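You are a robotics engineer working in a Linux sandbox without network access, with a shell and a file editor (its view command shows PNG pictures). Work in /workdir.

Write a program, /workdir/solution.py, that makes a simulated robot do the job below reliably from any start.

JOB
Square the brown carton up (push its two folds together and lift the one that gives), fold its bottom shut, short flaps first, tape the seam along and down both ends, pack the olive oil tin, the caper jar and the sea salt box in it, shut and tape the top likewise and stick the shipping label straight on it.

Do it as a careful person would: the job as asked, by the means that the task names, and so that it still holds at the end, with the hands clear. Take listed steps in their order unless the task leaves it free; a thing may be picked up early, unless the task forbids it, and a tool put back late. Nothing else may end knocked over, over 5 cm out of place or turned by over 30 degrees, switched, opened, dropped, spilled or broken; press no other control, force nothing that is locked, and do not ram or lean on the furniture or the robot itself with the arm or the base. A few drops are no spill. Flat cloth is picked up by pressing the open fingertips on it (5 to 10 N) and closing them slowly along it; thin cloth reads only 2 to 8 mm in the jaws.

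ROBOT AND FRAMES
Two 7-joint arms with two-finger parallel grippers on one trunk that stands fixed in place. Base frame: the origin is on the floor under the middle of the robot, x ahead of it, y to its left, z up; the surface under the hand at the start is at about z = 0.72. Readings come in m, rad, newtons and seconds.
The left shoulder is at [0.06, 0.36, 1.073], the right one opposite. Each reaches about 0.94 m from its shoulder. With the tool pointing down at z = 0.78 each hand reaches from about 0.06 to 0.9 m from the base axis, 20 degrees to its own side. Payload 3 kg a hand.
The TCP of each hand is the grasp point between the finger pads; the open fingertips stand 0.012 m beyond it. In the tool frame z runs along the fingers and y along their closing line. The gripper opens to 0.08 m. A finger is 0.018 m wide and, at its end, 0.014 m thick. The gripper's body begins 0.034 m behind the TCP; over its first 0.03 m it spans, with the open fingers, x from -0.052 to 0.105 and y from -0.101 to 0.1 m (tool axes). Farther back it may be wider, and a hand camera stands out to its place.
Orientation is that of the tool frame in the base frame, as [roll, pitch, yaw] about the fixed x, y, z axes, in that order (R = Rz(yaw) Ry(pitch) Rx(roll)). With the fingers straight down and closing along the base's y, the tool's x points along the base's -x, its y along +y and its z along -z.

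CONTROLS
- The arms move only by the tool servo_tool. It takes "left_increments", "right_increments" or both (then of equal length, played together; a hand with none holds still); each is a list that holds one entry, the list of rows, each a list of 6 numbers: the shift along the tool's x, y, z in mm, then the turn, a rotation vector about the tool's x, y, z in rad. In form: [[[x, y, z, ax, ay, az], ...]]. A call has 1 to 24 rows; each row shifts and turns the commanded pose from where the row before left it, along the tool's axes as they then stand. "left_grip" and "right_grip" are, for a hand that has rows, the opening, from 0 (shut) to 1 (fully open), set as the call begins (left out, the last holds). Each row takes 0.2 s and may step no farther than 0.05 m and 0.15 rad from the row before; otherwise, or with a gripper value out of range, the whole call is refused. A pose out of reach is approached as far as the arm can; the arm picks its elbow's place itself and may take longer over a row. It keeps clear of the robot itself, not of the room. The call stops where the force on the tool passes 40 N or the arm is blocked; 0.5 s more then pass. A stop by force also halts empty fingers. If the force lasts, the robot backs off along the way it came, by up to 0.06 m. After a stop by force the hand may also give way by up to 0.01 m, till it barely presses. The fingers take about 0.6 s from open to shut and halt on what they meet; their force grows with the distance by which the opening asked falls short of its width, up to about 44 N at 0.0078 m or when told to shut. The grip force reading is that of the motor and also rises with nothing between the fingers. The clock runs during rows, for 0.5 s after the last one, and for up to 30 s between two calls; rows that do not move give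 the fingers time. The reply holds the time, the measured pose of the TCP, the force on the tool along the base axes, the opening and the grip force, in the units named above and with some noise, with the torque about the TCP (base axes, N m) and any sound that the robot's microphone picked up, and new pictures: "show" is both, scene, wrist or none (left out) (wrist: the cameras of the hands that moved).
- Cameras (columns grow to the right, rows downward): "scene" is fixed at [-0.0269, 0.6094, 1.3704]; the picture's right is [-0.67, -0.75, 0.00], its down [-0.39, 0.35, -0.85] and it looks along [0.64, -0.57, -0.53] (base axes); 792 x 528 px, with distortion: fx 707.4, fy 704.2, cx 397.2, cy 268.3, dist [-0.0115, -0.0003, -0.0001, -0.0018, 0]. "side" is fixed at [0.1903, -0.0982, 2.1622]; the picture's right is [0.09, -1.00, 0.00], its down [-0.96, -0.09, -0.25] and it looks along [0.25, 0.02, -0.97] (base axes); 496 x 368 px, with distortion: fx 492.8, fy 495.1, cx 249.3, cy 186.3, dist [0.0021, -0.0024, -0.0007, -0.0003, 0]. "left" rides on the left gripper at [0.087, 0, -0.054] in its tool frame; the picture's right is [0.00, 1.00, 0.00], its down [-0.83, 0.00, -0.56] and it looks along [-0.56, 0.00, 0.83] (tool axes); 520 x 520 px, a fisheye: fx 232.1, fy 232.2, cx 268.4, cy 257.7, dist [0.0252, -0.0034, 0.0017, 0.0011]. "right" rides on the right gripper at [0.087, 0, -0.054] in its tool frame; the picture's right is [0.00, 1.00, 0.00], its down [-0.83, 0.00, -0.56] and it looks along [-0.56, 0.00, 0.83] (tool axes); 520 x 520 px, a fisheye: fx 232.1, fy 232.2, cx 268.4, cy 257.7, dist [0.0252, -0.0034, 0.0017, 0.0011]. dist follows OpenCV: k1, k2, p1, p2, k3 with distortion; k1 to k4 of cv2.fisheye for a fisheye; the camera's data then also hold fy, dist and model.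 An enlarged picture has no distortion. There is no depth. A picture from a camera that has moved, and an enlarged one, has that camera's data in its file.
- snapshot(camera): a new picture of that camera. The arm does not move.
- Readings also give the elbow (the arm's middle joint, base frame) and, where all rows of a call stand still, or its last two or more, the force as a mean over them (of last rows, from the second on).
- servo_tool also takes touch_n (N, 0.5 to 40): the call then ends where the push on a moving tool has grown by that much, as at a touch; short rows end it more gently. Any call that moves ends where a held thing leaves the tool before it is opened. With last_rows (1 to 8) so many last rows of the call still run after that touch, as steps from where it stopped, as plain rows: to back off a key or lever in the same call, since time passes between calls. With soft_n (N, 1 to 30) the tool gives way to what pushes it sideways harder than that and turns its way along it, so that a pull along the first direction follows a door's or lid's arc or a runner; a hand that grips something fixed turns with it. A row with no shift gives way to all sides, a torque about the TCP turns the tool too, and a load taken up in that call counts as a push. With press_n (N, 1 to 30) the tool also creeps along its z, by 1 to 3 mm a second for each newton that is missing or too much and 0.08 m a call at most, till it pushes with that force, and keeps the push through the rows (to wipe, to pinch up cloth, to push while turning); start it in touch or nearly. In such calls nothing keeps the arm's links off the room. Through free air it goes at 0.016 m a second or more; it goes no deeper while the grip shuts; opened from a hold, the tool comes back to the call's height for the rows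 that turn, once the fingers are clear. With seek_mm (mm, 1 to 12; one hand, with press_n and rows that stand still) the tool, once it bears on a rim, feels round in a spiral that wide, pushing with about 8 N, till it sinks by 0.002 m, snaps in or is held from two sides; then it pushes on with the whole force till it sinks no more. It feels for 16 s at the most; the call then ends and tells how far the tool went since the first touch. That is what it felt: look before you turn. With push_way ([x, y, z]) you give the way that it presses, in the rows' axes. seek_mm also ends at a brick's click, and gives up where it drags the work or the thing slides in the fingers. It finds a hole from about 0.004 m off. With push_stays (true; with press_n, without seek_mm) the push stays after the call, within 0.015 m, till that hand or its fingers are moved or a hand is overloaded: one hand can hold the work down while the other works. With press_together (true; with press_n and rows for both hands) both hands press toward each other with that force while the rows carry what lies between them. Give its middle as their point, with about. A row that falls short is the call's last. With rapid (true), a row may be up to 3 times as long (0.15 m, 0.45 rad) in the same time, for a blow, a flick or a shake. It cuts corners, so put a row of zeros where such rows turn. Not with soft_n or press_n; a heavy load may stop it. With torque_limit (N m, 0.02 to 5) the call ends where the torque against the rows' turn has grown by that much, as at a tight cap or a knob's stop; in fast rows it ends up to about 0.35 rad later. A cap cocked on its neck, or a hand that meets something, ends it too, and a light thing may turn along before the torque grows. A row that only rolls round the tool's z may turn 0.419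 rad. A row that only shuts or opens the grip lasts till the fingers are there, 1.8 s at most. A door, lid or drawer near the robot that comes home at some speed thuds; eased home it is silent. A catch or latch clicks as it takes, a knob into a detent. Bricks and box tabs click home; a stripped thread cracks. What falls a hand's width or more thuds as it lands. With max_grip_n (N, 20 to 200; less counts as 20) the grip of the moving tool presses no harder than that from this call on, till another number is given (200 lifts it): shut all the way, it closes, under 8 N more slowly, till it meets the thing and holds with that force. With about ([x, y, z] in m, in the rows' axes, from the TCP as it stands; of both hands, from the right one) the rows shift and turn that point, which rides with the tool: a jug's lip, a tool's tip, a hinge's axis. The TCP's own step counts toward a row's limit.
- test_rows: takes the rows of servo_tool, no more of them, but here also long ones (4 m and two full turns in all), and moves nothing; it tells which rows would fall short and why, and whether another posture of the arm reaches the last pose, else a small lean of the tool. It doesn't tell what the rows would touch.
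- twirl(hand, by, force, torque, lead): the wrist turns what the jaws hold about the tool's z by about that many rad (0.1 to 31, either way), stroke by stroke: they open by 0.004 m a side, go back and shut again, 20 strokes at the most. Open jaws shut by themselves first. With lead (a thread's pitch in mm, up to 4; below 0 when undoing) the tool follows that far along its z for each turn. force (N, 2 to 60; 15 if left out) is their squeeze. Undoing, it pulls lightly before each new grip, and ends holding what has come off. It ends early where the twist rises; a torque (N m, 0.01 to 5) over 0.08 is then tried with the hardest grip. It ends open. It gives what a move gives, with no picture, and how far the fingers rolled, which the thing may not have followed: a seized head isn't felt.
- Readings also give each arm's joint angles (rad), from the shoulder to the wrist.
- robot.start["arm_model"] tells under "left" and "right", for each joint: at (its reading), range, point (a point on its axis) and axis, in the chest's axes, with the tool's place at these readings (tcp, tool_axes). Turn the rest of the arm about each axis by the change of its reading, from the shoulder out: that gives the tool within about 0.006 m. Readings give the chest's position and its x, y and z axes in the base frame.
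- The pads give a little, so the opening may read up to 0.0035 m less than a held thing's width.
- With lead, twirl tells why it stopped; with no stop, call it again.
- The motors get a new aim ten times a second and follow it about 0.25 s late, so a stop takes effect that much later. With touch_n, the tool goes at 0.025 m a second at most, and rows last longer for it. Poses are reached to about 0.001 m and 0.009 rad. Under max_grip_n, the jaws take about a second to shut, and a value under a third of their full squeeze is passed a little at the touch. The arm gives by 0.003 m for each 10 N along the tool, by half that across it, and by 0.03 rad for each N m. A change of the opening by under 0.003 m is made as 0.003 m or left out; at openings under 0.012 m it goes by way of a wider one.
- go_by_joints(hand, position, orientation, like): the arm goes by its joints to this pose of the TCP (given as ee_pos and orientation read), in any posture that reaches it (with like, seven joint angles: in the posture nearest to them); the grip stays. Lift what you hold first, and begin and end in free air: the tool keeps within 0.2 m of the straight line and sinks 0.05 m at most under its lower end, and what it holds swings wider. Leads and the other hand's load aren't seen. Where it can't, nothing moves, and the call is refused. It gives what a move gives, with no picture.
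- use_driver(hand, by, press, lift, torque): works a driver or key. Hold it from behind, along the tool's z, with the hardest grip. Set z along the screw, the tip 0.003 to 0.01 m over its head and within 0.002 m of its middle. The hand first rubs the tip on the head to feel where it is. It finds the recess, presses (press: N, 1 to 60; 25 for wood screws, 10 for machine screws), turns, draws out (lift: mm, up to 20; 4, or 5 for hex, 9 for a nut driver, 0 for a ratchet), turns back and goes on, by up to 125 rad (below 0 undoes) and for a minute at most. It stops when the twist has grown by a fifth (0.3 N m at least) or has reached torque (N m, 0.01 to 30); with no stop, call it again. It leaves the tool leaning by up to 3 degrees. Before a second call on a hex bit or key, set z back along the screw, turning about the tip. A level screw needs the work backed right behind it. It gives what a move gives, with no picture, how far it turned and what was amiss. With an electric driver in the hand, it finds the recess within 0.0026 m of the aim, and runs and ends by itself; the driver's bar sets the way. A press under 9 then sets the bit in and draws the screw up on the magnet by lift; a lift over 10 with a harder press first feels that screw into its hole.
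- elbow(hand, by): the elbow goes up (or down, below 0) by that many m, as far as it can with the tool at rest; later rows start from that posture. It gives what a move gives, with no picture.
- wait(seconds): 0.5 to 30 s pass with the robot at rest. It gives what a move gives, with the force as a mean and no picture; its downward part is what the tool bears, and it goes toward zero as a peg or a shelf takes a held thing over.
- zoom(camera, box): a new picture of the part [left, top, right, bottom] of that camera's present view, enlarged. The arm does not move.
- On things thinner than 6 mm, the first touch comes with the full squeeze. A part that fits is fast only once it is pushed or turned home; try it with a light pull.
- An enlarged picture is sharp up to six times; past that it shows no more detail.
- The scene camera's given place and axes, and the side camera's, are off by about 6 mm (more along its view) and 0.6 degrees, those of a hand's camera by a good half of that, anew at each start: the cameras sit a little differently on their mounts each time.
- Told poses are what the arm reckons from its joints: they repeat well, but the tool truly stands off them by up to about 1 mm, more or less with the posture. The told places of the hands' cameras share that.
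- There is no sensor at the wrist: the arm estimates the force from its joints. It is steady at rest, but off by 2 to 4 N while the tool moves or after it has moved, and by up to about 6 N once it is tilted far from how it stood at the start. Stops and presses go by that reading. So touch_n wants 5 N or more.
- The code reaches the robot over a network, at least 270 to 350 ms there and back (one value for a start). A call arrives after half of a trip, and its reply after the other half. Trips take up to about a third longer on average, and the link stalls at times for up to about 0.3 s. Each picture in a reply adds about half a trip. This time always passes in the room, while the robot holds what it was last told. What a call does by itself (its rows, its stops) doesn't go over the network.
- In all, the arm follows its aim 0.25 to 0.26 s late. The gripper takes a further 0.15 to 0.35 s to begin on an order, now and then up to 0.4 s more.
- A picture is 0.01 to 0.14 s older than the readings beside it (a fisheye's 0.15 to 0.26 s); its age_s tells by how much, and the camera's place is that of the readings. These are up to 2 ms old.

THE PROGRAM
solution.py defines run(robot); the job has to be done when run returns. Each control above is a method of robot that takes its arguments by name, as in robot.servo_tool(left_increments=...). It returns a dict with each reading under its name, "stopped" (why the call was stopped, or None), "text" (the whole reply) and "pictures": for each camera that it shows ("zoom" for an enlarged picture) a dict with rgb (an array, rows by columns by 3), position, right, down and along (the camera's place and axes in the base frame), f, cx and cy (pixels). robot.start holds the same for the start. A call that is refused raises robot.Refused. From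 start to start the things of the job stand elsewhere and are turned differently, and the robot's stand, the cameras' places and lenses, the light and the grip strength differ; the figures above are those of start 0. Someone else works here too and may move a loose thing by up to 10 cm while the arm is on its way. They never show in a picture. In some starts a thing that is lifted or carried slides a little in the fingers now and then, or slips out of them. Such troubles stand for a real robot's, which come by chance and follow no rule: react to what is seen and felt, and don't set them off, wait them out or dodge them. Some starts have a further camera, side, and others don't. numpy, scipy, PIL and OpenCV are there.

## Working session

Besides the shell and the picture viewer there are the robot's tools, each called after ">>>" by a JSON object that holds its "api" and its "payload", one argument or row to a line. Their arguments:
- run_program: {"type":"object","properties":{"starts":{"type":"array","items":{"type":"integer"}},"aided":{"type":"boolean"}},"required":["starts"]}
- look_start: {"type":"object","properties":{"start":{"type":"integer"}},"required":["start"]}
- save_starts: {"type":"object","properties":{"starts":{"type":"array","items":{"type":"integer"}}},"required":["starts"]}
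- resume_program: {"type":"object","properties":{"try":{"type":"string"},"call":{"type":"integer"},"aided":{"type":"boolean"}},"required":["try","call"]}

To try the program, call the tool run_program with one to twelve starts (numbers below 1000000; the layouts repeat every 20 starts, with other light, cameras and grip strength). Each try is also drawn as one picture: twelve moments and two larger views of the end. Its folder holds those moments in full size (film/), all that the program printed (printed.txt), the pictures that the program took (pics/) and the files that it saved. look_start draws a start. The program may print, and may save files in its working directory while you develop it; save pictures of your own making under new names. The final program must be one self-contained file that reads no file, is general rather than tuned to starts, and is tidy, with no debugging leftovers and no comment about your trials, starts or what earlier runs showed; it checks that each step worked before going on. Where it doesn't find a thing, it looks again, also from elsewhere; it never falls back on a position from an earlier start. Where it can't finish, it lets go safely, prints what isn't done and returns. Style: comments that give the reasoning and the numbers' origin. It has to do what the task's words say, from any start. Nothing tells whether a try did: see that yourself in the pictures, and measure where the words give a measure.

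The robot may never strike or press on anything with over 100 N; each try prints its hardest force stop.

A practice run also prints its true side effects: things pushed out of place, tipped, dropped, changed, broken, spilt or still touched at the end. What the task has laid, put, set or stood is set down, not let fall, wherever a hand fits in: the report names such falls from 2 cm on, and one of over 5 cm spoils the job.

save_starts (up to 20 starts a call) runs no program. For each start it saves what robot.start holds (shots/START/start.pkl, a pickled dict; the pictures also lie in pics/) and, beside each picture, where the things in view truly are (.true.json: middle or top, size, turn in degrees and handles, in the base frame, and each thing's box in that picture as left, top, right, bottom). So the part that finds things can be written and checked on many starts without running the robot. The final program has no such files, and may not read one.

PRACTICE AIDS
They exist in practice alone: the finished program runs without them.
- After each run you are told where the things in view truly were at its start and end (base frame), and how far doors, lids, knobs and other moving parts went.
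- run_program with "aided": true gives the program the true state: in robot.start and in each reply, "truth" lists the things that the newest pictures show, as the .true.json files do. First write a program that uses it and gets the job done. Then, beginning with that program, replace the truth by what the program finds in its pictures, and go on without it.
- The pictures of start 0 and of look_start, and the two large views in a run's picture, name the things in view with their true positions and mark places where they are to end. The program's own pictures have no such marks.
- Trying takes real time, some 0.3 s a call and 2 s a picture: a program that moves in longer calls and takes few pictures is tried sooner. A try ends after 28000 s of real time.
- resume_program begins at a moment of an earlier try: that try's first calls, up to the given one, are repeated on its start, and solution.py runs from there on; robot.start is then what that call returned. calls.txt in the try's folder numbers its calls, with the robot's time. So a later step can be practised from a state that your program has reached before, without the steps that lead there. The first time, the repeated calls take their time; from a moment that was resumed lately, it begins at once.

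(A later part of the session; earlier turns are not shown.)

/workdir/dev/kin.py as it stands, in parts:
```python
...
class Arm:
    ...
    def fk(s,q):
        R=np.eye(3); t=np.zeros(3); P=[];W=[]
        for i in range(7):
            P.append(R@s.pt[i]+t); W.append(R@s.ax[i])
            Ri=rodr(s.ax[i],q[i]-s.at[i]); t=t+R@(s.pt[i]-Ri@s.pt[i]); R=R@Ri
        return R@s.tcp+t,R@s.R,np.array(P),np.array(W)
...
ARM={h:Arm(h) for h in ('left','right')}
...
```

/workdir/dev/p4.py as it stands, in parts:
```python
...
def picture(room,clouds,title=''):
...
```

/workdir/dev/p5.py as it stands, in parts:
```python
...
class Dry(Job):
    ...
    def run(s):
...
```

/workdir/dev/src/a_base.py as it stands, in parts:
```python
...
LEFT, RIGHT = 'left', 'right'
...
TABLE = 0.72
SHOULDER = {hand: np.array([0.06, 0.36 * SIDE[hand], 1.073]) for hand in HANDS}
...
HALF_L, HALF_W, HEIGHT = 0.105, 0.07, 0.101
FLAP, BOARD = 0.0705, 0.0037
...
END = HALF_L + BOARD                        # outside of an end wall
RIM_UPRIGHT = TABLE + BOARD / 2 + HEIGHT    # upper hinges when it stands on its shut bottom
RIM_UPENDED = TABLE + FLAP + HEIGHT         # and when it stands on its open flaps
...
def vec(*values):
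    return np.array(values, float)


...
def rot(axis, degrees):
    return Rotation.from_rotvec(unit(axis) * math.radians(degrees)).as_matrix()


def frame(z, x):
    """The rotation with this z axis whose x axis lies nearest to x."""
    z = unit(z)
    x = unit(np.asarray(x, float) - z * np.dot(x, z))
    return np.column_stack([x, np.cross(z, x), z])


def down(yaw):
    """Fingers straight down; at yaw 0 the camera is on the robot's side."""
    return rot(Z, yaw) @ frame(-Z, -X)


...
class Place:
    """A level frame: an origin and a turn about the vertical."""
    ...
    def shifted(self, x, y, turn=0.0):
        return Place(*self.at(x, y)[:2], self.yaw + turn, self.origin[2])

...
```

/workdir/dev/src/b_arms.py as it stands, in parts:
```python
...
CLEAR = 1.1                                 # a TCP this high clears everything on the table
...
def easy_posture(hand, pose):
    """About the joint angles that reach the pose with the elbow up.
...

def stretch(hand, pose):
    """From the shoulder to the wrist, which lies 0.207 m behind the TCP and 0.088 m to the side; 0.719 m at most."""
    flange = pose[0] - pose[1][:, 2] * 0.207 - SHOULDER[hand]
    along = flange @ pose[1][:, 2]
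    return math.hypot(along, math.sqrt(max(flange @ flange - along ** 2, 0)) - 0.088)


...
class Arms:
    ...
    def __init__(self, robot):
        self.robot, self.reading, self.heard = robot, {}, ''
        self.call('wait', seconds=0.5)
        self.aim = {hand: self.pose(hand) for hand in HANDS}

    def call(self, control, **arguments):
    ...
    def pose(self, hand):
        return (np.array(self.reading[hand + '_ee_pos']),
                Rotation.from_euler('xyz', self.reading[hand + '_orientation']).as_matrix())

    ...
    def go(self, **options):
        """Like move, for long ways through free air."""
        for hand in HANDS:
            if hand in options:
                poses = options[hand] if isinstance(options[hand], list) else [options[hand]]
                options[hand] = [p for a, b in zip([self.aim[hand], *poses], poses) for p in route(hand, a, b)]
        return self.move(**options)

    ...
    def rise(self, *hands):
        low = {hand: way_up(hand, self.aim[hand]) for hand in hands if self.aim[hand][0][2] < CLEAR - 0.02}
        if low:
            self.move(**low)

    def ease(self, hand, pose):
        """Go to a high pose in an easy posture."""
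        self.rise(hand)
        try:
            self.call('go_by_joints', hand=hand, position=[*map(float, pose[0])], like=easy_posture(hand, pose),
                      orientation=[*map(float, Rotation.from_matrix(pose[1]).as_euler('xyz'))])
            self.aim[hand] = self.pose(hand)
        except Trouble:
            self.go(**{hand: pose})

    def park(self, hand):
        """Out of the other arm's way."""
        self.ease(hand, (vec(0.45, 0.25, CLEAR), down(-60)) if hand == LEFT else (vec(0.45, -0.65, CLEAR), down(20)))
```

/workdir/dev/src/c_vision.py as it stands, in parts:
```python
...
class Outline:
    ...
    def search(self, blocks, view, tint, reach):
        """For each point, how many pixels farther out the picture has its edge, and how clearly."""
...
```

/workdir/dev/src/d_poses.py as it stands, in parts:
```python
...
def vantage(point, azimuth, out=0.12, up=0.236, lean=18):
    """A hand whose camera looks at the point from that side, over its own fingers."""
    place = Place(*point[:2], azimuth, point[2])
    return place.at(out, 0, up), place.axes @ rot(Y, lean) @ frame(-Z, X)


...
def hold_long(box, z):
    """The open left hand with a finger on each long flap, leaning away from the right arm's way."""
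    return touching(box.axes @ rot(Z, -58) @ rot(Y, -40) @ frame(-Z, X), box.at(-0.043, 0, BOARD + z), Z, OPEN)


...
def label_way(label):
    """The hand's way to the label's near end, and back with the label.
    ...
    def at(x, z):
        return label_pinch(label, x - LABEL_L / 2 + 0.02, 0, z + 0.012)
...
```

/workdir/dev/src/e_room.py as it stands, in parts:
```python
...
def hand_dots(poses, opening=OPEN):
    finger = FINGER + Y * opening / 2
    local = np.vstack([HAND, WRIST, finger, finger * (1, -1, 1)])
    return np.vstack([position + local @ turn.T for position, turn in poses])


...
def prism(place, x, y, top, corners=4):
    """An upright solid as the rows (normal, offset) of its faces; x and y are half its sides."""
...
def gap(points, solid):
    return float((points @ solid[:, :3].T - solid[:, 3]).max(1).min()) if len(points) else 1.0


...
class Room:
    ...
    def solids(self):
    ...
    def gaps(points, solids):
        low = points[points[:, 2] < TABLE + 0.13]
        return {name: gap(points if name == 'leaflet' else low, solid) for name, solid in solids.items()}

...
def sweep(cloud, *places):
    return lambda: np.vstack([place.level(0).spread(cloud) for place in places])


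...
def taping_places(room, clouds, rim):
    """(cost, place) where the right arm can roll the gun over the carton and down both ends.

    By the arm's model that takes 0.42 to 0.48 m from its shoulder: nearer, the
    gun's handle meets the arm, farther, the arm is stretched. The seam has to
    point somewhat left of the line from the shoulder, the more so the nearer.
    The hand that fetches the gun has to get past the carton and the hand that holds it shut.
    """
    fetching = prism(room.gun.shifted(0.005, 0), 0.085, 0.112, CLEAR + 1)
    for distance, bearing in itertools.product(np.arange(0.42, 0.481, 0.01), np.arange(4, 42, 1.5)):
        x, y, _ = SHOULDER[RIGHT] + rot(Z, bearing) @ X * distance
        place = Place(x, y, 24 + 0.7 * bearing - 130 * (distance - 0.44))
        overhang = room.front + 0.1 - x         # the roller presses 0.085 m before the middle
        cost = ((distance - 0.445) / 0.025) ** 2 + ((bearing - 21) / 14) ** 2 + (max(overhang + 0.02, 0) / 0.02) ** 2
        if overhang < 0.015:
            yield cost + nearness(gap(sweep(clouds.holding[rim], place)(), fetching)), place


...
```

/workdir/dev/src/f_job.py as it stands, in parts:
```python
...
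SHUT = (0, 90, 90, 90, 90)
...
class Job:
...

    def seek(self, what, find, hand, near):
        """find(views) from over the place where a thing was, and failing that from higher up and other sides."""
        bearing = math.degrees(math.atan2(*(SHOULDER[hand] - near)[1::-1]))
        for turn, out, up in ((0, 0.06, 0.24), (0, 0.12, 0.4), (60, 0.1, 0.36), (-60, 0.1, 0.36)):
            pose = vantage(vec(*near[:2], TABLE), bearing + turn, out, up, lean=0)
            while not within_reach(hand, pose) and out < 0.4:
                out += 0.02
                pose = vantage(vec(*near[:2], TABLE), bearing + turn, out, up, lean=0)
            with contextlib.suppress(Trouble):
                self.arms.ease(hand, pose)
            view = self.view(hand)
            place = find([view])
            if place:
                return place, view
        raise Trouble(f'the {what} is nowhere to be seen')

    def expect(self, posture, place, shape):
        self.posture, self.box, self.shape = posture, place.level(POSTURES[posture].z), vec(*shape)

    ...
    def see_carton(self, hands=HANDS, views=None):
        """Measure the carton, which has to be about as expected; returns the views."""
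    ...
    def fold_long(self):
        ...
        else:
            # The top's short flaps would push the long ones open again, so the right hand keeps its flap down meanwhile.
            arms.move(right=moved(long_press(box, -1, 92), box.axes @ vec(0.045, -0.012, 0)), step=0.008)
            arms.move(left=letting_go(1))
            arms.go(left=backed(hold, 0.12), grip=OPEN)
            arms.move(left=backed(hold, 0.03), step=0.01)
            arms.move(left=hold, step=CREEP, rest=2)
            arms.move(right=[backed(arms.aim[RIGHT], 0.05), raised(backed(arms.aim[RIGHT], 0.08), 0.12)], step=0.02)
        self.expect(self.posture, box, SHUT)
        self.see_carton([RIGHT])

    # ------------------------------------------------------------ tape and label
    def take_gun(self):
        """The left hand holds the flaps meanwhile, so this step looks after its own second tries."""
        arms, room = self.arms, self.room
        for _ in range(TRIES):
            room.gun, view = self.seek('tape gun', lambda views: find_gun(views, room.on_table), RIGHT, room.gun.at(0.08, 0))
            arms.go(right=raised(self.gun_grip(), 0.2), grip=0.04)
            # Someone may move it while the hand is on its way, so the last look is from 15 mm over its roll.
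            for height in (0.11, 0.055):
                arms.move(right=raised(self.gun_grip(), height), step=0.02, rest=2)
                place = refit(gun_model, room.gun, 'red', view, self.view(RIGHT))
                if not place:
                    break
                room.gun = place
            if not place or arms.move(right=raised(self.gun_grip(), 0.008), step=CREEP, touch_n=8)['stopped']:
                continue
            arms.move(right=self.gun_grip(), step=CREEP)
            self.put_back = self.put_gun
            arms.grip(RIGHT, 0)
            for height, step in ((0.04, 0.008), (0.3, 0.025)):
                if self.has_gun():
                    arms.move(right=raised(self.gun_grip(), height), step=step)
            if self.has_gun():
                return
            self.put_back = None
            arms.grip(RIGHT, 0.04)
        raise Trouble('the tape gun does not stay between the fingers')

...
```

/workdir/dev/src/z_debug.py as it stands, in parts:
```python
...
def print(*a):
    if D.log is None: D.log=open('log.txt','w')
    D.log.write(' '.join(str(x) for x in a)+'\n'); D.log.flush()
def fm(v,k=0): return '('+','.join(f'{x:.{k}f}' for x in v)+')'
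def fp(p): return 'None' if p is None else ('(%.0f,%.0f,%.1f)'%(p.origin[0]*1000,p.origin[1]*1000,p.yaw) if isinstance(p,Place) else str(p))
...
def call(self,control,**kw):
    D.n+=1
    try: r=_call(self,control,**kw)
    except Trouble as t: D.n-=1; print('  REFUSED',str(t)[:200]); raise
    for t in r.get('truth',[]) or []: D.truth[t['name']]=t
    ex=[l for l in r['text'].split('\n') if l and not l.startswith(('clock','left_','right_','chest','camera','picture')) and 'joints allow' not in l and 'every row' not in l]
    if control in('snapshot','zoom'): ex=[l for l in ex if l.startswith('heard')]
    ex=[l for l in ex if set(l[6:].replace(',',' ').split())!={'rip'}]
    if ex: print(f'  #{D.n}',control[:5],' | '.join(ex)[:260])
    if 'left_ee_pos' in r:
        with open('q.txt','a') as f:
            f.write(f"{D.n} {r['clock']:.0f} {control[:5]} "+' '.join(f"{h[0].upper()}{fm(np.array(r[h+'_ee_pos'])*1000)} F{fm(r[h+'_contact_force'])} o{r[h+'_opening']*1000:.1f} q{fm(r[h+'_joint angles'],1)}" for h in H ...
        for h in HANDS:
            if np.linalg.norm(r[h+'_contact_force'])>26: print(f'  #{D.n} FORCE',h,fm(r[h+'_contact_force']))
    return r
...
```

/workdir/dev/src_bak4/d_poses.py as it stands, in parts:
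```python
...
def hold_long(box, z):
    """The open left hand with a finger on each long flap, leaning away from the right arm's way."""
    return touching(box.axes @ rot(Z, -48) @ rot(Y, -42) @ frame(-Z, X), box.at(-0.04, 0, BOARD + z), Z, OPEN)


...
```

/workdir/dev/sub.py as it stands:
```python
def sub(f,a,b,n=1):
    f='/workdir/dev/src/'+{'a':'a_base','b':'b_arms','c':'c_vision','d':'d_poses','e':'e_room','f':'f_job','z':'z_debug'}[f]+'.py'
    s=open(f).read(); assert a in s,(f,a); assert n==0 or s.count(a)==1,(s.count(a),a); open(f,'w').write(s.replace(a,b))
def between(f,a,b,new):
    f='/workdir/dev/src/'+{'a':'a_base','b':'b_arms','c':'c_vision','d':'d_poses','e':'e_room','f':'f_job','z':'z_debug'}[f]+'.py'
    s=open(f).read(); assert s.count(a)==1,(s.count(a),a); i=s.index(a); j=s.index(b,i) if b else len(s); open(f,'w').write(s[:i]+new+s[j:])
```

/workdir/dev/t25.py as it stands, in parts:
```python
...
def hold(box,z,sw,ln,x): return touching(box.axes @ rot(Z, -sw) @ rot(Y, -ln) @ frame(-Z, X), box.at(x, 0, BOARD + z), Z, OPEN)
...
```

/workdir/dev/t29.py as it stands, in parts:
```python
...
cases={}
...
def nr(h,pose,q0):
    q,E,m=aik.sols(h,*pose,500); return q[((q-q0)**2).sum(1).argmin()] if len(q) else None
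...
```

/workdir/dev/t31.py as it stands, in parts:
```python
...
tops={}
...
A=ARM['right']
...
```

```bash
cd /workdir/dev; cat > t33.py <<'EOF'
from t31 import *
def seg(q0,q1,ql):
    qs=[q0+(q1-q0)*t for t in np.linspace(0,1,21)]
    ps=np.array([A.fk(q)[0] for q in qs]); line=ps[0]+(ps[-1]-ps[0])*np.linspace(0,1,21)[:,None]
    return min(aik.gap(ql,q)[0] for q in qs)*1000,(min(ps[0,2],ps[-1,2])-ps[:,2].min())*1000,np.linalg.norm(ps-line,axis=1).max()*1000
O1=np.array((-1.9,.8,1.9,.5,-1,-.3,.7)); O2=np.array((1.25,-.8,-1.25,.5,-1,-.3,.7))
def one(a):
    k,top,mode=a
    box,gun=cases[k]; box=tops[k] if top else box
    ql=nr('left',hold(box,-0.008,48,42,-0.04),np.array([1,.5,0,1.9,-1.3,.6,-1.2]))
    V0=vantage(vec(*box.origin[:2],min(box.origin[2],RIM_UPENDED)),35-90); q=nr('right',V0,np.array(easy_posture('right',V0)))
    near_=gun.at(0.08,0); bearing=math.degrees(math.atan2(*(SHOULDER[RIGHT]-near_)[1::-1])); V=vantage(vec(*near_[:2],TABLE),bearing,0.06,0.24,0)
    o=[];qq=[]
    for w,O in mode:
        P=V if w=='V' else (vec(*w[:3]),down(w[3])); q1=nr('right',P,np.array(easy_posture('right',P))+O); o.append(seg(q,q1,ql)); q=q1; qq.append(q)
    return o,qq
PK=(.45,-.65,1.1,20)
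if __name__=='__main__':
 with Pool(8) as p:
  for mode in eval(sys.argv[1]):
    R=p.map(one,[(k,t,mode) for k in sorted(cases) for t in (0,1)]); r=np.array([x[0] for x in R])
    print([m[0] for m in mode],*[x.round(1) for x in R[0][1]]); print('   min gap',r[:,:,0].min(0).round(),'max sink',r[:,:,1].max(0).round(),'median',np.median(r[:,:,1],0).round(),'max dev',r[:,:,2].max(0).round())
EOF
python t33.py "[(('V',O2),),((PK,O2),('V',O2)),((PK,0),(PK,O2),('V',O2)),(((.7,-.55,1.15,0),O1),('V',O1)),(((.7,-.55,1.15,0),0),((.7,-.55,1.15,0),O1),('V',O1)),(((.7,-.55,1.15,0),0),('V',O1))]"
```

```text
['V'] [ 1.3 -0.7 -1.3  2.5 -0.9  1.   0.6]
   min gap [34.] max sink [0.] median [0.] max dev [159.]
[(0.45, -0.65, 1.1, 20), 'V'] [ 0.8 -0.7 -1.2  2.2 -0.7  1.3 -0.5] [ 1.3 -0.7 -1.3  2.5 -0.9  1.   0.6]
   min gap [109.  34.] max sink [7. 0.] median [0. 0.] max dev [150.  30.]
[(0.45, -0.65, 1.1, 20), (0.45, -0.65, 1.1, 20), 'V'] [-0.6 -0.2 -0.   2.2 -0.   1.1 -1. ] [ 0.8 -0.7 -1.2  2.2 -0.7  1.3 -0.5] [ 1.3 -0.7 -1.3  2.5 -0.9  1.   0.6]
   min gap [86. 86. 34.] max sink [4. 0. 0.] median [0. 0. 0.] max dev [60. 84. 30.]
[(0.7, -0.55, 1.15, 0), 'V'] [-1.2  0.9  1.5  1.3 -0.9  1.7  0.1] [-1.8  0.7  1.8  2.5 -0.9  1.   0.6]
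   min gap [76. 34.] max sink [149.   0.] median [77.  0.] max dev [199.  45.]
[(0.7, -0.55, 1.15, 0), (0.7, -0.55, 1.15, 0), 'V'] [-0.3  0.4  0.   1.4 -0.   1.4 -0.3] [-1.2  0.9  1.5  1.3 -0.9  1.7  0.1] [-1.8  0.7  1.8  2.5 -0.9  1.   0.6]
   min gap [96. 76. 34.] max sink [ 0. 93.  0.] median [ 0. 93.  0.] max dev [ 56. 103.  45.]
[(0.7, -0.55, 1.15, 0), 'V'] [-0.3  0.4  0.   1.4 -0.   1.4 -0.3] [-1.8  0.7  1.8  2.5 -0.9  1.   0.6]
   min gap [96. 34.] max sink [ 0. 96.] median [ 0. 54.] max dev [ 56. 201.]
```

```bash
cd /workdir/dev; python t31.py "[(-1.25,-.8,-1.25,1.0,.7),(-1.2,-.7,-1.2,.8,.6)]"
```

```text
               0   1   2   3   4   5   6   7   8   9  10  11  12  13  14  15  16  17  18  19
(-1.25, -0.8, -1.25, 1.0, 0.7) bottom [ 1.5 -0.7 -1.5  2.4 -0.9  1.   0.6] [ 1.9 -1.  -2.2  2.3 -1.9  0.5  1.1] [ 2.9 -1.4 -1.8  1.  -0.1  1.7  1.9] [ 0.8 -1.7 -2.   2.7 -0.5  1.7  0.3] [ 1.6 -1.4 -2.   2.4 -2.   1.   0.9]
pick  gap     82  94  72 106  98 111  69 100  37 135  19 104  43  79  49  79 108  88  51  74
      margin  43  43  65  58  55  50  39  38  27  51  11  54  36  58  28  65  60  35  29  61  j 44224444444444422444
far   gap     75  75  59  75  75  75  75  75  75  75  75  75  75  75  75  21  75  75  75  40
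      margin  -1   8  -1  11  -1   9  -1   9  -1   3  -1   5  -1  10   6  -1   6   5   6   4  j 11111111111111111111
near  gap     37  41  55  46  47  41  41  38  56  46  44  64  54  47  59  67  62  62  58  70
      margin   5  26   4  29   0  26   5  25  32  27   0  36  31  29  34   0  35  35  34  28  j 24242424442244424442
put   gap    115 114  71 144 105 137 102 100  65 140  13 148  92  94  68  86 177  88  69  96
      margin  27  44  32  40  29  51  28  40  28  40   7  49  37  53  29  27  41  36  30  50  j 24222224422242422442
(-1.25, -0.8, -1.25, 1.0, 0.7) top [ 1.5 -0.7 -1.5  2.4 -0.9  1.   0.6] [ 1.9 -1.  -2.2  2.3 -1.9  0.5  1.1] [ 2.9 -1.4 -2.   1.1 -0.   1.6  1.7] [ 0.8 -1.6 -2.1  2.7 -0.6  1.6  0.1] [ 1.7 -1.3 -2.   2.3 -2.   0.9  0.9]
pick  gap     72 114  94  95 113 113  77  50  65 114  19  74  46 128  45 107  86  88  70 129
      margin  43  43  65  58  55  50  39  38  27  51  11  54  36  58  28  65  60  35  29  61  j 44224444444444422444
far   gap     75  75  75  75  75  75  75  75  75  75  75  75  75  75  75  75  75  75  75  75
      margin  -1  -1  -1  10  -1   2  -1  20  -1   6  -1  19   0  -1   1  -1  26  -1  -1  -1  j 11111111111111111111
near  gap     51  50  61  60  54  58  49  74  40  58  41  75  60  51  71  66  76  56  45  65
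      margin   0   0   4  33  14  30   0  38   0  32   0  37  29   6  30  16  37  29   0  26  j 22242424242242422422
put   gap    115 115 102 158 125 137 101 100  65 139  13 130  91 160  68 122 134  88  69 159
      margin  18   1  26  46  38  51  16  39   0  48   0  55  37  17  29  37  49  36   0  42  j 22222424222442422422
(-1.2, -0.7, -1.2, 0.8, 0.6) bottom [ 1.4 -0.6 -1.5  2.4 -0.8  1.   0.5] [ 2.  -0.9 -2.3  2.3 -1.8  0.4  1.1] [ 2.9 -1.4 -1.8  1.  -0.1  1.7  1.9] [ 0.8 -1.7 -2.   2.7 -0.5  1.7  0.3] [ 1.6 -1.4 -2.   2.4 -2.   1.   0.9]
pick  gap     82  94  70 103  95 106  69 100  37 128  21  99  43  76  49  76 103  89  51  71
      margin  41  41  60  65  53  48  37  37  26  49  10  52  34  56  27  59  62  33  27  58  j 44334444444444434443
far   gap     75  75  61  75  75  75  75  75  75  75  75  75  75  75  75  22  75  75  75  44
      margin  -1   6  -1  10  -1   7  -1   8  -1   2  -1   4  -1   8   4  -1   5   3   5   3  j 11111111111111111111
near  gap     37  41  55  46  47  41  41  38  56  45  44  64  54  47  59  67  62  61  58  69
      margin   6  26   5  29   0  26   5  25  32  27   0  36  31  29  34   0  35  35  34  36  j 24242424442444424444
put   gap    115 114  71 146 105 136 102 100  65 139  13 148  91  99  68  86 177  88  70 100
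      margin  28  43  33  48  29  51  28  39  28  52   7  54  37  58  28  27  52  35  29  62  j 24222424442444422444
(-1.2, -0.7, -1.2, 0.8, 0.6) top [ 1.4 -0.6 -1.5  2.4 -0.8  1.   0.5] [ 2.  -0.9 -2.3  2.3 -1.8  0.4  1.1] [ 2.9 -1.4 -2.   1.1 -0.   1.6  1.7] [ 0.8 -1.6 -2.1  2.7 -0.6  1.6  0.1] [ 1.7 -1.3 -2.   2.3 -2.   0.9  0.9]
pick  gap     72 114  97  92 115 107  77  50  66 108  21  74  46 123  45 109  82  89  71 129
      margin  41  41  60  65  53  48  37  37  26  49  10  52  34  56  27  59  62  33  27  58  j 44334444444444434443
far   gap     75  75  75  75  75  75  75  75  75  75  75  75  75  75  75  75  75  75  75  75
      margin  -1  -1  -1   8  -1   1  -1  19  -1   3  -1  17  -1  -1  -1  -1  24  -1  -1  -1  j 11111111111111111111
near  gap     51  50  61  60  54  57  49  74  40  57  41  75  60  51  70  66  76  56  45  65
      margin   0   0   5  33  14  30   0  38   0  32   0  37  29   6  29  18  41  29   0  27  j 22242424242442424424
put   gap    115 115 102 160 125 136 101 100  65 139  13 134  91 160  68 122 136  88  69 160
      margin  18   1  27  55  38  50  16  38   0  51   0  54  36  17  28  39  61  36   0  44  j 22222424242442422422
```

```bash
cd /workdir/dev; python t33.py "[((P,np.array((-a,b,a,0,0,0,0))),('V',O1)) for P in (PK,(.5,-.65,1.1,20),(.55,-.6,1.1,0)) for a,b in((1.9,0),(1.5,0),(1.9,.3))]"; sed -n 1,30p t29.py
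```

```text
[(0.45, -0.65, 1.1, 20), 'V'] [-2.8  0.4  2.2  2.2 -0.3  1.2 -0.7] [-1.8  0.7  1.8  2.5 -0.9  1.   0.6]
   min gap [76. 34.] max sink [130.   0.] median [96.  0.] max dev [143.  49.]
[(0.45, -0.65, 1.1, 20), 'V'] [-1.8 -0.4  1.   2.2  0.4  1.2 -1.3] [-1.8  0.7  1.8  2.5 -0.9  1.   0.6]
   min gap [76. 29.] max sink [ 0. 67.] median [ 0. 36.] max dev [ 80. 142.]
[(0.45, -0.65, 1.1, 20), 'V'] [-2.7  0.4  2.2  2.2 -0.3  1.2 -0.7] [-1.8  0.7  1.8  2.5 -0.9  1.   0.6]
   min gap [76. 34.] max sink [137.   0.] median [99.  0.] max dev [149.  45.]
[(0.5, -0.65, 1.1, 20), 'V'] [-2.6  0.2  2.   2.1 -0.2  1.1 -0.8] [-1.8  0.7  1.8  2.5 -0.9  1.   0.6]
   min gap [76. 34.] max sink [66.  0.] median [52.  0.] max dev [93. 45.]
[(0.5, -0.65, 1.1, 20), 'V'] [-1.9 -0.3  1.2  2.1  0.3  1.2 -1.1] [-1.8  0.7  1.8  2.5 -0.9  1.   0.6]
   min gap [76. 34.] max sink [ 0. 41.] median [ 0. 16.] max dev [ 62. 111.]
[(0.5, -0.65, 1.1, 20), 'V'] [-2.5  0.2  2.   2.1 -0.2  1.2 -0.8] [-1.8  0.7  1.8  2.5 -0.9  1.   0.6]
   min gap [76. 34.] max sink [70.  0.] median [53.  0.] max dev [94. 43.]
[(0.55, -0.6, 1.1, 0), 'V'] [-2.4  0.1  2.   2.  -0.1  1.1 -0.4] [-1.8  0.7  1.8  2.5 -0.9  1.   0.6]
   min gap [76. 34.] max sink [36.  0.] median [21.  0.] max dev [65. 45.]
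[(0.55, -0.6, 1.1, 0), 'V'] [-1.9 -0.1  1.4  2.   0.1  1.2 -0.6] [-1.8  0.7  1.8  2.5 -0.9  1.   0.6]
   min gap [76. 34.] max sink [ 0. 22.] median [0. 4.] max dev [47. 89.]
[(0.55, -0.6, 1.1, 0), 'V'] [-2.3  0.1  1.9  2.  -0.1  1.1 -0.4] [-1.8  0.7  1.8  2.5 -0.9  1.   0.6]
   min gap [76. 34.] max sink [36.  0.] median [23.  0.] max dev [65. 39.]
from t28 import *
from multiprocessing import Pool
cases={}
for d in sorted(glob.glob('../runs/07[046]_*'))[::-1]:
    k=int(d.split('start')[1]); log=open(d+'/log.txt').read()
    m=re.search(r'\[5\].*?see \((\d+),(-?\d+),([\d.]+)\).*?refit v\d+r.*?refit v(\d+)r \((\d+),(-?\d+),(-?[\d.]+)\)',log,re.S)
    if m and k not in cases: cases[k]=(Place(int(m[1])/1e3,int(m[2])/1e3,float(m[3]),RIM_UPENDED),Place(int(m[5])/1e3,int(m[6])/1e3,float(m[7]),GUN_Z))
def nr(h,pose,q0):
    q,E,m=aik.sols(h,*pose,500); return q[((q-q0)**2).sum(1).argmin()] if len(q) else None
def g(P,c): a,b,r=c; v=b-a; s=np.clip((P-a)@v/(v@v),0,1)[:,None]; return np.linalg.norm(P-a-s*v,axis=1).min()-r
def one(a):
    k,h,dq=a; box,gun=cases[k]; P=holding((gun.origin,gun.axes),GUN_GRASP); ql=nr('left',hold(box,-0.008,48,42,-0.04),np.array([1,.5,0,1.9,-1.3,.6,-1.2]))
    cart=dots(standing_carton(RIM_UPENDED,0)(vec(*box.numbers,0,90,90,90,90)),0.015)
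    q=nr('right',raised(P,h),np.array(easy_posture('right',raised(P,h)))+dq)
    if q is None: return -999,-9,-999
    qs=[q]+track('right',q,[raised(P,z) for z in (*np.linspace(h,0,6)[1:],0.1,0.2,0.3)])
    err=max(np.linalg.norm(ARM['right'].fk(x)[0]-raised(P,z)[0]) for x,z in zip(qs,(*np.linspace(h,0,6),0.1,0.2,0.3)))
    gp=min(min(aik.gap(ql,x)[0],min(g(cart,c) for n,c in aik.caps('right',x).items() if n in('cheek','strut','l6'))) for x in qs)
    return gp*1000,min(ARM['right'].margin(x).min() for x in qs),min(aik.selfgap('right',x)[0] for x in qs)*1000
if __name__=='__main__':
  ks=sorted(cases); print(' '*34,*[f'{k:3d}' for k in ks])
  with Pool(8) as p:
    for h in (0.2,):
      for dq in ((0,0,0,0,0,0,0),(0,0,0,0,-.5,0,.5),(0,0,0,0,-1,0,1),(0,0,0,0,-1.5,-.7,1.5),(0,0,0,0,1,0,-1),(0,0,0,0,2,-.7,-2),(0,0,0,0,3,-1.4,-3),(0,0,0,0,-3,-1.4,3),(0,0,0,0,-2.2,-1.4,2.2)):
        r=np.array(p.map(one,[(k,h,np.array(dq)) for k in ks]))
        print(str(dq).ljust(34),*[f'{x:3.0f}' for x in r[:,0]]); print(' '*27,'margin',*[f'{x*100:3.0f}' for x in r[:,1]],'self %.0f'%r[:,2].min())
```

```bash
cd /workdir/dev; cat > t34.py <<'EOF'
import glob,re
for d in sorted(glob.glob('../runs/07[046]_*')):
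    log=open(d+'/log.txt').read(); Q={int(l.split()[0]):l for l in open(d+'/q.txt')}; o=[]
    for st in (5,14):
        m=re.search(r'\[%d\].*?#(\d+) see \((\d+),(-?\d+),([\d.]+)\) d\S+ (\S+) a(\S+)(.*?)\n'%st,log,re.S)
        if m:
            n=int(m[1]); ks=[k for k in sorted(Q) if k<n][-6:]
            o.append(' '.join(re.search(r'F\(([^)]*)\)',Q[k])[1].split(',')[2] for k in ks)+' a'+m[6]+' '+' '.join(x for x in m[7].split() if re.match(r'\w+=',x) and abs(abs(float(x.split('=')[1]))-90)>5)[:40])
    if o: print(d[8:],' || '.join(o))
EOF
python t34.py; python - <<'EOF'
import sys; sys.path.insert(0,'/workdir/dev')
from kin import *
a=ARM['right']
for q4 in (1.9,1.95,2.0):
    q=np.array([-.45,0,0,q4,0,np.pi-q4,-.45]); p=a.fk(q)[0]; builtins.print(q4,p.round(3))
EOF
```

```text
070_start1 -0 1 -0 1 13 14 a0.73 ftf=5 || 1 3 20 20 19 20 a0.67 
070_start13 0 0 1 2 18 18 a0.78 ftf=4 || 0 5 22 20 21 20 a0.76 
070_start3 0 -0 -1 -0 13 12 a0.80 ftf=4
070_start4 -0 -1 -3 -3 -2 -2 a0.34 lbf=75
070_start5 0 -1 -1 0 12 10 a0.78 ftf=5 || -0 4 12 12 12 11 a0.76 
070_start6 0 1 1 1 14 13 a0.72 ftf=5 || 1 3 17 18 16 18 a0.71 
070_start7 -2 -0 1 0 14 14 a0.72 ftf=4
074_start0 -1 1 0 0 17 16 a0.71 ftf=4
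074_start11 -1 -1 -1 -1 11 10 a0.85 ftf=5
074_start12 -3 -3 -2 -1 12 11 a0.77 ftf=4
074_start14 0 -2 -2 -1 14 14 a0.86 ftf=5
074_start15 1 1 0 2 15 15 a0.86 
074_start2 -1 -3 -1 -1 14 13 a0.86 ftf=4 || -2 1 16 17 17 17 a0.85 
074_start3 0 -0 -0 -0 14 14 a0.80 ftf=4
074_start4 -2 -2 -2 -1 14 14 a0.78 ftf=5
074_start7 1 -0 -1 0 14 14 a0.74 ftf=4
074_start8 1 1 2 1 12 13 a0.78 ftf=4
074_start9 -0 -1 -1 -1 13 12 a0.81 ftf=5
076_start10 -2 -2 -1 -0 12 13 a0.78 ktf=3 || -1 3 35 36 35 36 a0.82 ftf=73
076_start11 -0 -0 -1 -1 28 27 a0.82 fbf=70 ftf=3
076_start12 -1 -4 -2 0 30 29 a0.83 fbf=73 ftf=5
076_start14 0 -2 -1 1 30 29 a0.87 fbf=70 ftf=4
076_start15 2 1 2 3 32 32 a0.75 fbf=70 ftf=3 || 3 6 29 33 32 32 a0.81 ftf=72
076_start16 -3 -2 -0 0 31 31 a0.81 fbf=71 ftf=4
076_start17 -1 -2 -1 0 10 9 a0.83 ftf=3 || 0 3 28 29 29 30 a0.83 ftf=73
076_start18 -1 -0 -1 0 14 13 a0.80 ftf=3 || -2 3 33 35 35 36 a0.82 ftf=73
076_start19 1 -0 2 1 28 28 a0.79 kbf=84 fbf=70 ftf=3
076_start2 -1 -0 -1 -1 29 27 a0.71 fbf=70 ftf=3
076_start4 -2 -3 -2 -2 14 14 a0.86 ftf=3
076_start8 0 2 1 -1 12 12 a0.81  || 3 3 -0 1 1 1 a0.75 ktf=32 ftf=24 ltf=84
1.9 [ 0.565 -0.604  1.136]
1.95 [ 0.562 -0.603  1.117]
2.0 [ 0.559 -0.601  1.097]
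```

```bash
cd /workdir/dev; grep -n "rot(Z, -58)" src/d_poses.py; grep -n "wide" src/b_arms.py | head; cp -r src src_bak5 2>/dev/null; python - <<'EOF'
from sub import *
sub('d','rot(Z, -58) @ rot(Y, -40) @ frame(-Z, X), box.at(-0.043, 0','rot(Z, -48) @ rot(Y, -42) @ frame(-Z, X), box.at(-0.04, 0')
sub('b','''def stretch(hand, pose):''','''# With the gun the right elbow is swung outward, or the forearm would meet the carton and the other arm.
# By the arm's model the upper arm stands upright at this pose, so there its first and third joints can
# turn against each other without moving the hand; from then on the arm leans out instead of forward.
UPRIGHT_ARM = vec(0.56, -0.6, CLEAR), down(0)
TURNED, WIDE = vec(-1.9, 0, 1.9, 0, 0, 0, 0), vec(-1.9, 0.8, 1.9, 0.5, -1, -0.3, 0.7)


def stretch(hand, pose):''')
between('b','    def ease(self, hand, pose):','    def park(','''    def by_joints(self, hand, pose, change):
        try:
            self.call('go_by_joints', hand=hand, position=[*map(float, pose[0])], like=[*map(float, easy_posture(hand, pose) + change)],
                      orientation=[*map(float, Rotation.from_matrix(pose[1]).as_euler('xyz'))])
            self.aim[hand] = self.pose(hand)
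        except Trouble:
            self.go(**{hand: pose})

    def ease(self, hand, pose, wide=False):
        """Go to a high pose in an easy posture; wide swings the right elbow outward."""
        self.rise(hand)
        if hand == RIGHT and wide != self.wide:
            for turned in (self.wide, wide):
                self.by_joints(hand, UPRIGHT_ARM, TURNED * turned)
            self.wide = wide
        self.by_joints(hand, pose, WIDE * wide)

''')
sub('b',"self.robot, self.reading, self.heard = robot, {}, ''","self.robot, self.reading, self.heard, self.wide = robot, {}, '', False")
sub('f','def seek(self, what, find, hand, near):','def seek(self, what, find, hand, near, wide=False):')
sub('f','''                self.arms.ease(hand, pose)
            view = self.view(hand)''','''                self.arms.ease(hand, pose, wide)
            view = self.view(hand)''')
sub('f',"RIGHT, room.gun.at(0.08, 0))","RIGHT, room.gun.at(0.08, 0), True)")
sub('e','''        if overhang < 0.015:
            yield cost + nearness''','''        cost += (max(distance - 0.46, 0) / 0.005) ** 2      # folding may push it 0.01 m farther
        if overhang < 0.015:
            yield cost + nearness''')
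sub('f','''        self.expect(self.posture, box, SHUT)
        self.see_carton([RIGHT])
''','''        self.expect(self.posture, box, SHUT)
        self.see_carton([RIGHT])
''')
sub('z',"q{fm(r[h+'_joint angles'],1)}","q{fm(r[h+'_joint angles'],2)}")
EOF
for i in 0 1 2 3; do python p5.py $(seq $((i*5)) $((i*5+4))) > /tmp/p5_$i.txt 2>&1 & done; wait; cat /tmp/p5_?.txt | cut -c1-330; sed -n 1,25p p4.py | cut -c1-200
```

```text
144:    return touching(box.axes @ rot(Z, -58) @ rot(Y, -40) @ frame(-Z, X), box.at(-0.043, 0, BOARD + z), Z, OPEN)
 0 squ(470,-40,-16)< tin10> sli sho bot cla on_ top pic(180, -15, 0) pic(30, 16, 0) pic(180, 0, 0) lab(460,-133,42)  22s
 1 [tin>(389,143,225)]squ(463,-88,-12) sli sho bot cla on_ top pic(0, -15, 0) pic(75, 16, 0) pic(180, 0, 0) lab(486,-259,13)  35s
 2 squ(453,-45,-2) sli sho bot cla on_ top [box>(795,243,65)]pic(0, -15, 0) pic(30, 16, 0) pic(0, 0, 0) lab(482,-177,38)  13s
 3 [jar>(599,46,0)]squ(481,-207,-18) sli sho bot cla on_ top [box>(764,46,-100)][jar>(644,46,0)]pic(180, -15, 0) pic(75, 16, 0) pic(180, 0, 0) lab(524,-311,25)  36s
 4 squ(476,-33,-15)< tin9> sli sho bot cla on_ top pic(0, -15, 0) pic(60, 16, 0) pic(180, 0, 0) lab(516,-210,46)  24s
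 5 squ(472,-112,-10) sli sho bot cla on_ top pic(180, -15, 0) pic(30, 16, 0) pic(0, 0, 0) lab(528,-271,42)  12s
 6 [jar>(695,95,0)]squ(490,-19,-20)< tin10> sli sho bot cla on_ top pic(180, -15, 0) pic(75, 16, 0) pic(0, 0, 0) lab(452,-138,43)  31s
 7 [jar>(542,112,-45)]squ(437,-157,-15)< tin10> sli sho bot cla on_ top pic(180, -15, 0) pic(120, 16, 0) pic(180, 0, 0) lab(493,-284,31)  24s
 8 [jar>(724,137,-90)]squ(449,-5,-18)< box10> sli sho bot cla on_ top<abel6> pic(0, -15, 0) pic(165, 16, 0) pic(0, 0, -15) lab(420,-144,48)  36s
 9 [jar>(375,-32,-90)]squ(470,-225,-20) sli sho bot cla on_ top [jar>(360,13,-90)]pic(180, -15, 0) pic(180, 16, 0) pic(180, 0, 0) lab(527,-354,27)  25s
10 [tin>(664,204,-119)][box>(754,129,-108)]squ(413,21,-7)<roll7> sli sho bot cla on_ top pic(180, -15, 0) pic(165, 16, 0) pic(180, 0, 0) lab(410,-201,7)  59s
11 squ(433,-168,-11)< tin10> sli sho bot cla on_ top pic(0, -15, 0) pic(75, 16, 0) pic(0, 0, 0) lab(493,-284,31)  14s
12 [tin>(760,191,-97)]squ(422,-34,-5) sli sho bot cla on_ top pic(0, -15, 0) pic(75, 16, 0) pic(0, 0, 0)<lids8> lab(541,-183,53)  34s
13 squ(448,-118,-6) sli sho bot cla on_ top pic(180, -15, 0)< box8> pic(165, 16, 0) pic(180, 0, 0) lab(472,-259,16)  12s
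14 squ(473,-71,-10)<roll8> sli sho bot cla on_ top<eder6> pic(180, -15, 0)< jar5> pic(75, 16, 0) pic(180, 0, 0) lab(502,-231,19)  17s
15 squ(521,-103,-15) sli sho bot cla on_ top [box>(629,10,68)]pic(180, -15, 0) pic(75, 16, 0) pic(0, 0, 0) FAIL plan_labelling 12s
16 squ(478,-262,-26)< jar7> sli sho bot cla on_ top<eder6> pic(0, -15, 0) pic(165, 16, 0) pic(180, 0, 0) lab(475,-298,33)  14s
17 [jar>(512,100,0)]squ(490,-143,-23) sli sho bot cla on_ top pic(0, -15, 0) pic(75, 16, 0) pic(180, 0, 0) lab(508,-296,27)  28s
18 squ(418,-111,-12)< tin4> sli sho bot cla on_ top<eder6> pic(0, -15, 0) pic(105, 16, 0) pic(180, 0, 15)<eder8> lab(483,-239,35)  18s
19 [tin>(428,145,211)]squ(487,-98,-8) sli sho bot cla on_ top pic(180, -15, 0) pic(30, 16, 0) pic(0, 0, 0) lab(558,-284,37)  28s
exec(open('p3.py').read().split("if __name__")[0])
ROOMS=pickle.load(open('rooms.pkl','rb')); CL=Clouds()
def room_of(i):
    r=ROOMS[i]; room=Room(*r['edges']); room.gun=Place(*r['gun'],GUN_Z); room.label=Place(*r['label'],LABEL_Z); room.leaflet=r['leaflet']
    room.goods={n:Place(*p) for n,p in r['goods'].items()}; return room,Place(*r['flat'])
def picture(room,clouds,title=''):
    k=500; im=np.full((330,480,3),255,np.uint8); P=lambda p:np.stack([(0.33-p[...,1])*k*.93,(0.9-p[...,0])*k*.93],-1).astype(np.int32)
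    cv2.polylines(im,[P(np.array([[room.front,room.left],[room.front,room.right],[.95,room.right],[.95,room.left]]))],True,(200,120,0))
    for pts,c in clouds:
        if pts is not None:
            for u in P(pts[pts[:,2]<TABLE+0.07][:,:2]): cv2.circle(im,tuple(map(int,u)),1,c,-1)
    g=np.stack(np.meshgrid(np.arange(.2,.95,.002),np.arange(-.7,.35,.002)),-1).reshape(-1,2); g=np.c_[g,np.full(len(g),TABLE+.02)]
    for n,s in room.solids().items():
        if n=='label': g[:,2]=LABEL_Z-.001
        m=(g@s[:,:3].T-s[:,3]).max(1)<0; g[:,2]=TABLE+.02; u=P(g[m,:2]); u=u[(u>=0).all(1)&(u[:,0]<480)&(u[:,1]<330)]
        im[u[:,1],u[:,0]]={TIN:(0,160,0),JAR:(160,0,160),SALT:(255,0,0)}.get(n,(90,90,90))
    cv2.putText(im,title,(4,322),0,.5,(0,0,255),1); return im
if __name__=='__main__':
    ims=[]
    for i in (0,1,3,7,9,13,15,16,17):
        room,flat=room_of(i); b=plan_bottom(room,CL); sq=plan_squaring(room,CL,flat); c=plan_clamping(room,CL,b.choice); t=plan_top(room,CL); s=plan_short_flaps(room,CL,b.choice)
        ims.append(picture(room,[(c.points,(150,220,220)),(t.points,(220,220,150)),(s.points,(200,200,200)),(sq.points,(120,120,255))],f'{i} '+' '.join(k+''.join(n[-3] for n in p.blocking) for k,p in 
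    cv2.imwrite('/tmp/a.jpg',np.vstack([np.hstack(ims[k:k+3]) for k in (0,3,6)]))
```

```bash
cd /workdir/dev; cat > t35.py <<'EOF'
exec(open("p5.py").read().split("\nif __name__")[0])
d=Dry(15)
try: d.run()
except Trouble: pass
room=d.room; box=d.box; print(fp(box),fp(room.label),fp(room.gun),room.leaflet,room.front,room.left,room.right,fp(d.station))
fetching = hand_dots(sum(label_way(room.label), []), 0.04)
for yaw in box.yaw+vec(0,-15,15,-30,-45,-60):
  for aside in np.arange(-.24,.21,.02):
    place = Place(*box.origin[:2], yaw, RIM_UPRIGHT).shifted(0, aside); turned = Place(*box.origin[:2], yaw)
    rl=gap(fetching, prism(place, END, HALF_W + BOARD, RIM_UPRIGHT + BOARD))
    if rl>0.012:
        g=room.gaps(sweep(CL.nudging, *between(box, turned, 3), *between(turned, place, 4)[1:])(),room.solids()); k=min(g,key=g.get)
        print(round(yaw),round(aside,2),fp(place),round(rl*1000),k,round(g[k]*1000))
picture(room,[(fetching,(200,200,200)),(sweep(CL.nudging,box)(),(120,120,255))]); cv2.imwrite('/tmp/a.jpg',picture(room,[(fetching-Z*.03,(200,200,200)),(sweep(CL.nudging,box)(),(120,120,255))]))
EOF
python t35.py | head -60
```

```text
(491,-199,36) (755,-163,20) (540,-450,8) (0.8820000000000007, -0.11199999999999971, -0.5319999999999997) 0.40400000000000025 0.19000000000000095 -0.5799999999999997 (495,-210,35)
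36 -0.24 (631,-394,36) 18 roll -48
36 0.12 (421,-102,36) 28 roll 39
36 0.14 (409,-85,36) 47 roll 39
36 0.16 (397,-69,36) 62 roll 39
36 0.18 (386,-53,36) 82 roll 39
36 0.2 (374,-37,36) 102 roll 39
21 -0.24 (576,-423,21) 56 roll -46
21 -0.22 (569,-405,21) 36 roll -46
21 -0.2 (562,-386,21) 17 roll -46
21 0.14 (441,-68,21) 19 roll 39
21 0.16 (434,-49,21) 39 roll 39
21 0.18 (427,-31,21) 58 roll 39
21 0.2 (420,-12,21) 78 roll 39
51 0.08 (429,-148,51) 18 roll 39
51 0.1 (413,-136,51) 38 roll 39
51 0.12 (398,-123,51) 49 roll 39
51 0.14 (382,-110,51) 66 roll 39
51 0.16 (367,-98,51) 74 roll 39
51 0.18 (351,-85,51) 82 roll 39
51 0.2 (336,-72,51) 98 roll 39
6 -0.24 (515,-438,6) 61 roll -21
6 -0.22 (513,-418,6) 47 roll -20
6 -0.2 (511,-398,6) 33 roll -20
6 -0.18 (509,-378,6) 17 roll -21
6 0.18 (473,-20,6) 23 roll 39
6 0.2 (471,0,6) 39 roll 39
-9 -0.24 (452,-436,-9) 66 handle -11
-9 -0.22 (456,-416,-9) 49 handle -11
-9 -0.2 (459,-396,-9) 40 handle -10
-9 -0.18 (462,-377,-9) 31 handle -10
-9 -0.16 (465,-357,-9) 16 handle -11
-24 -0.24 (392,-418,-24) 67 handle -11
-24 -0.22 (401,-399,-24) 63 handle -8
-24 -0.2 (409,-381,-24) 49 handle -9
-24 -0.18 (417,-363,-24) 39 handle -10
-24 -0.16 (425,-345,-24) 32 handle -11
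```

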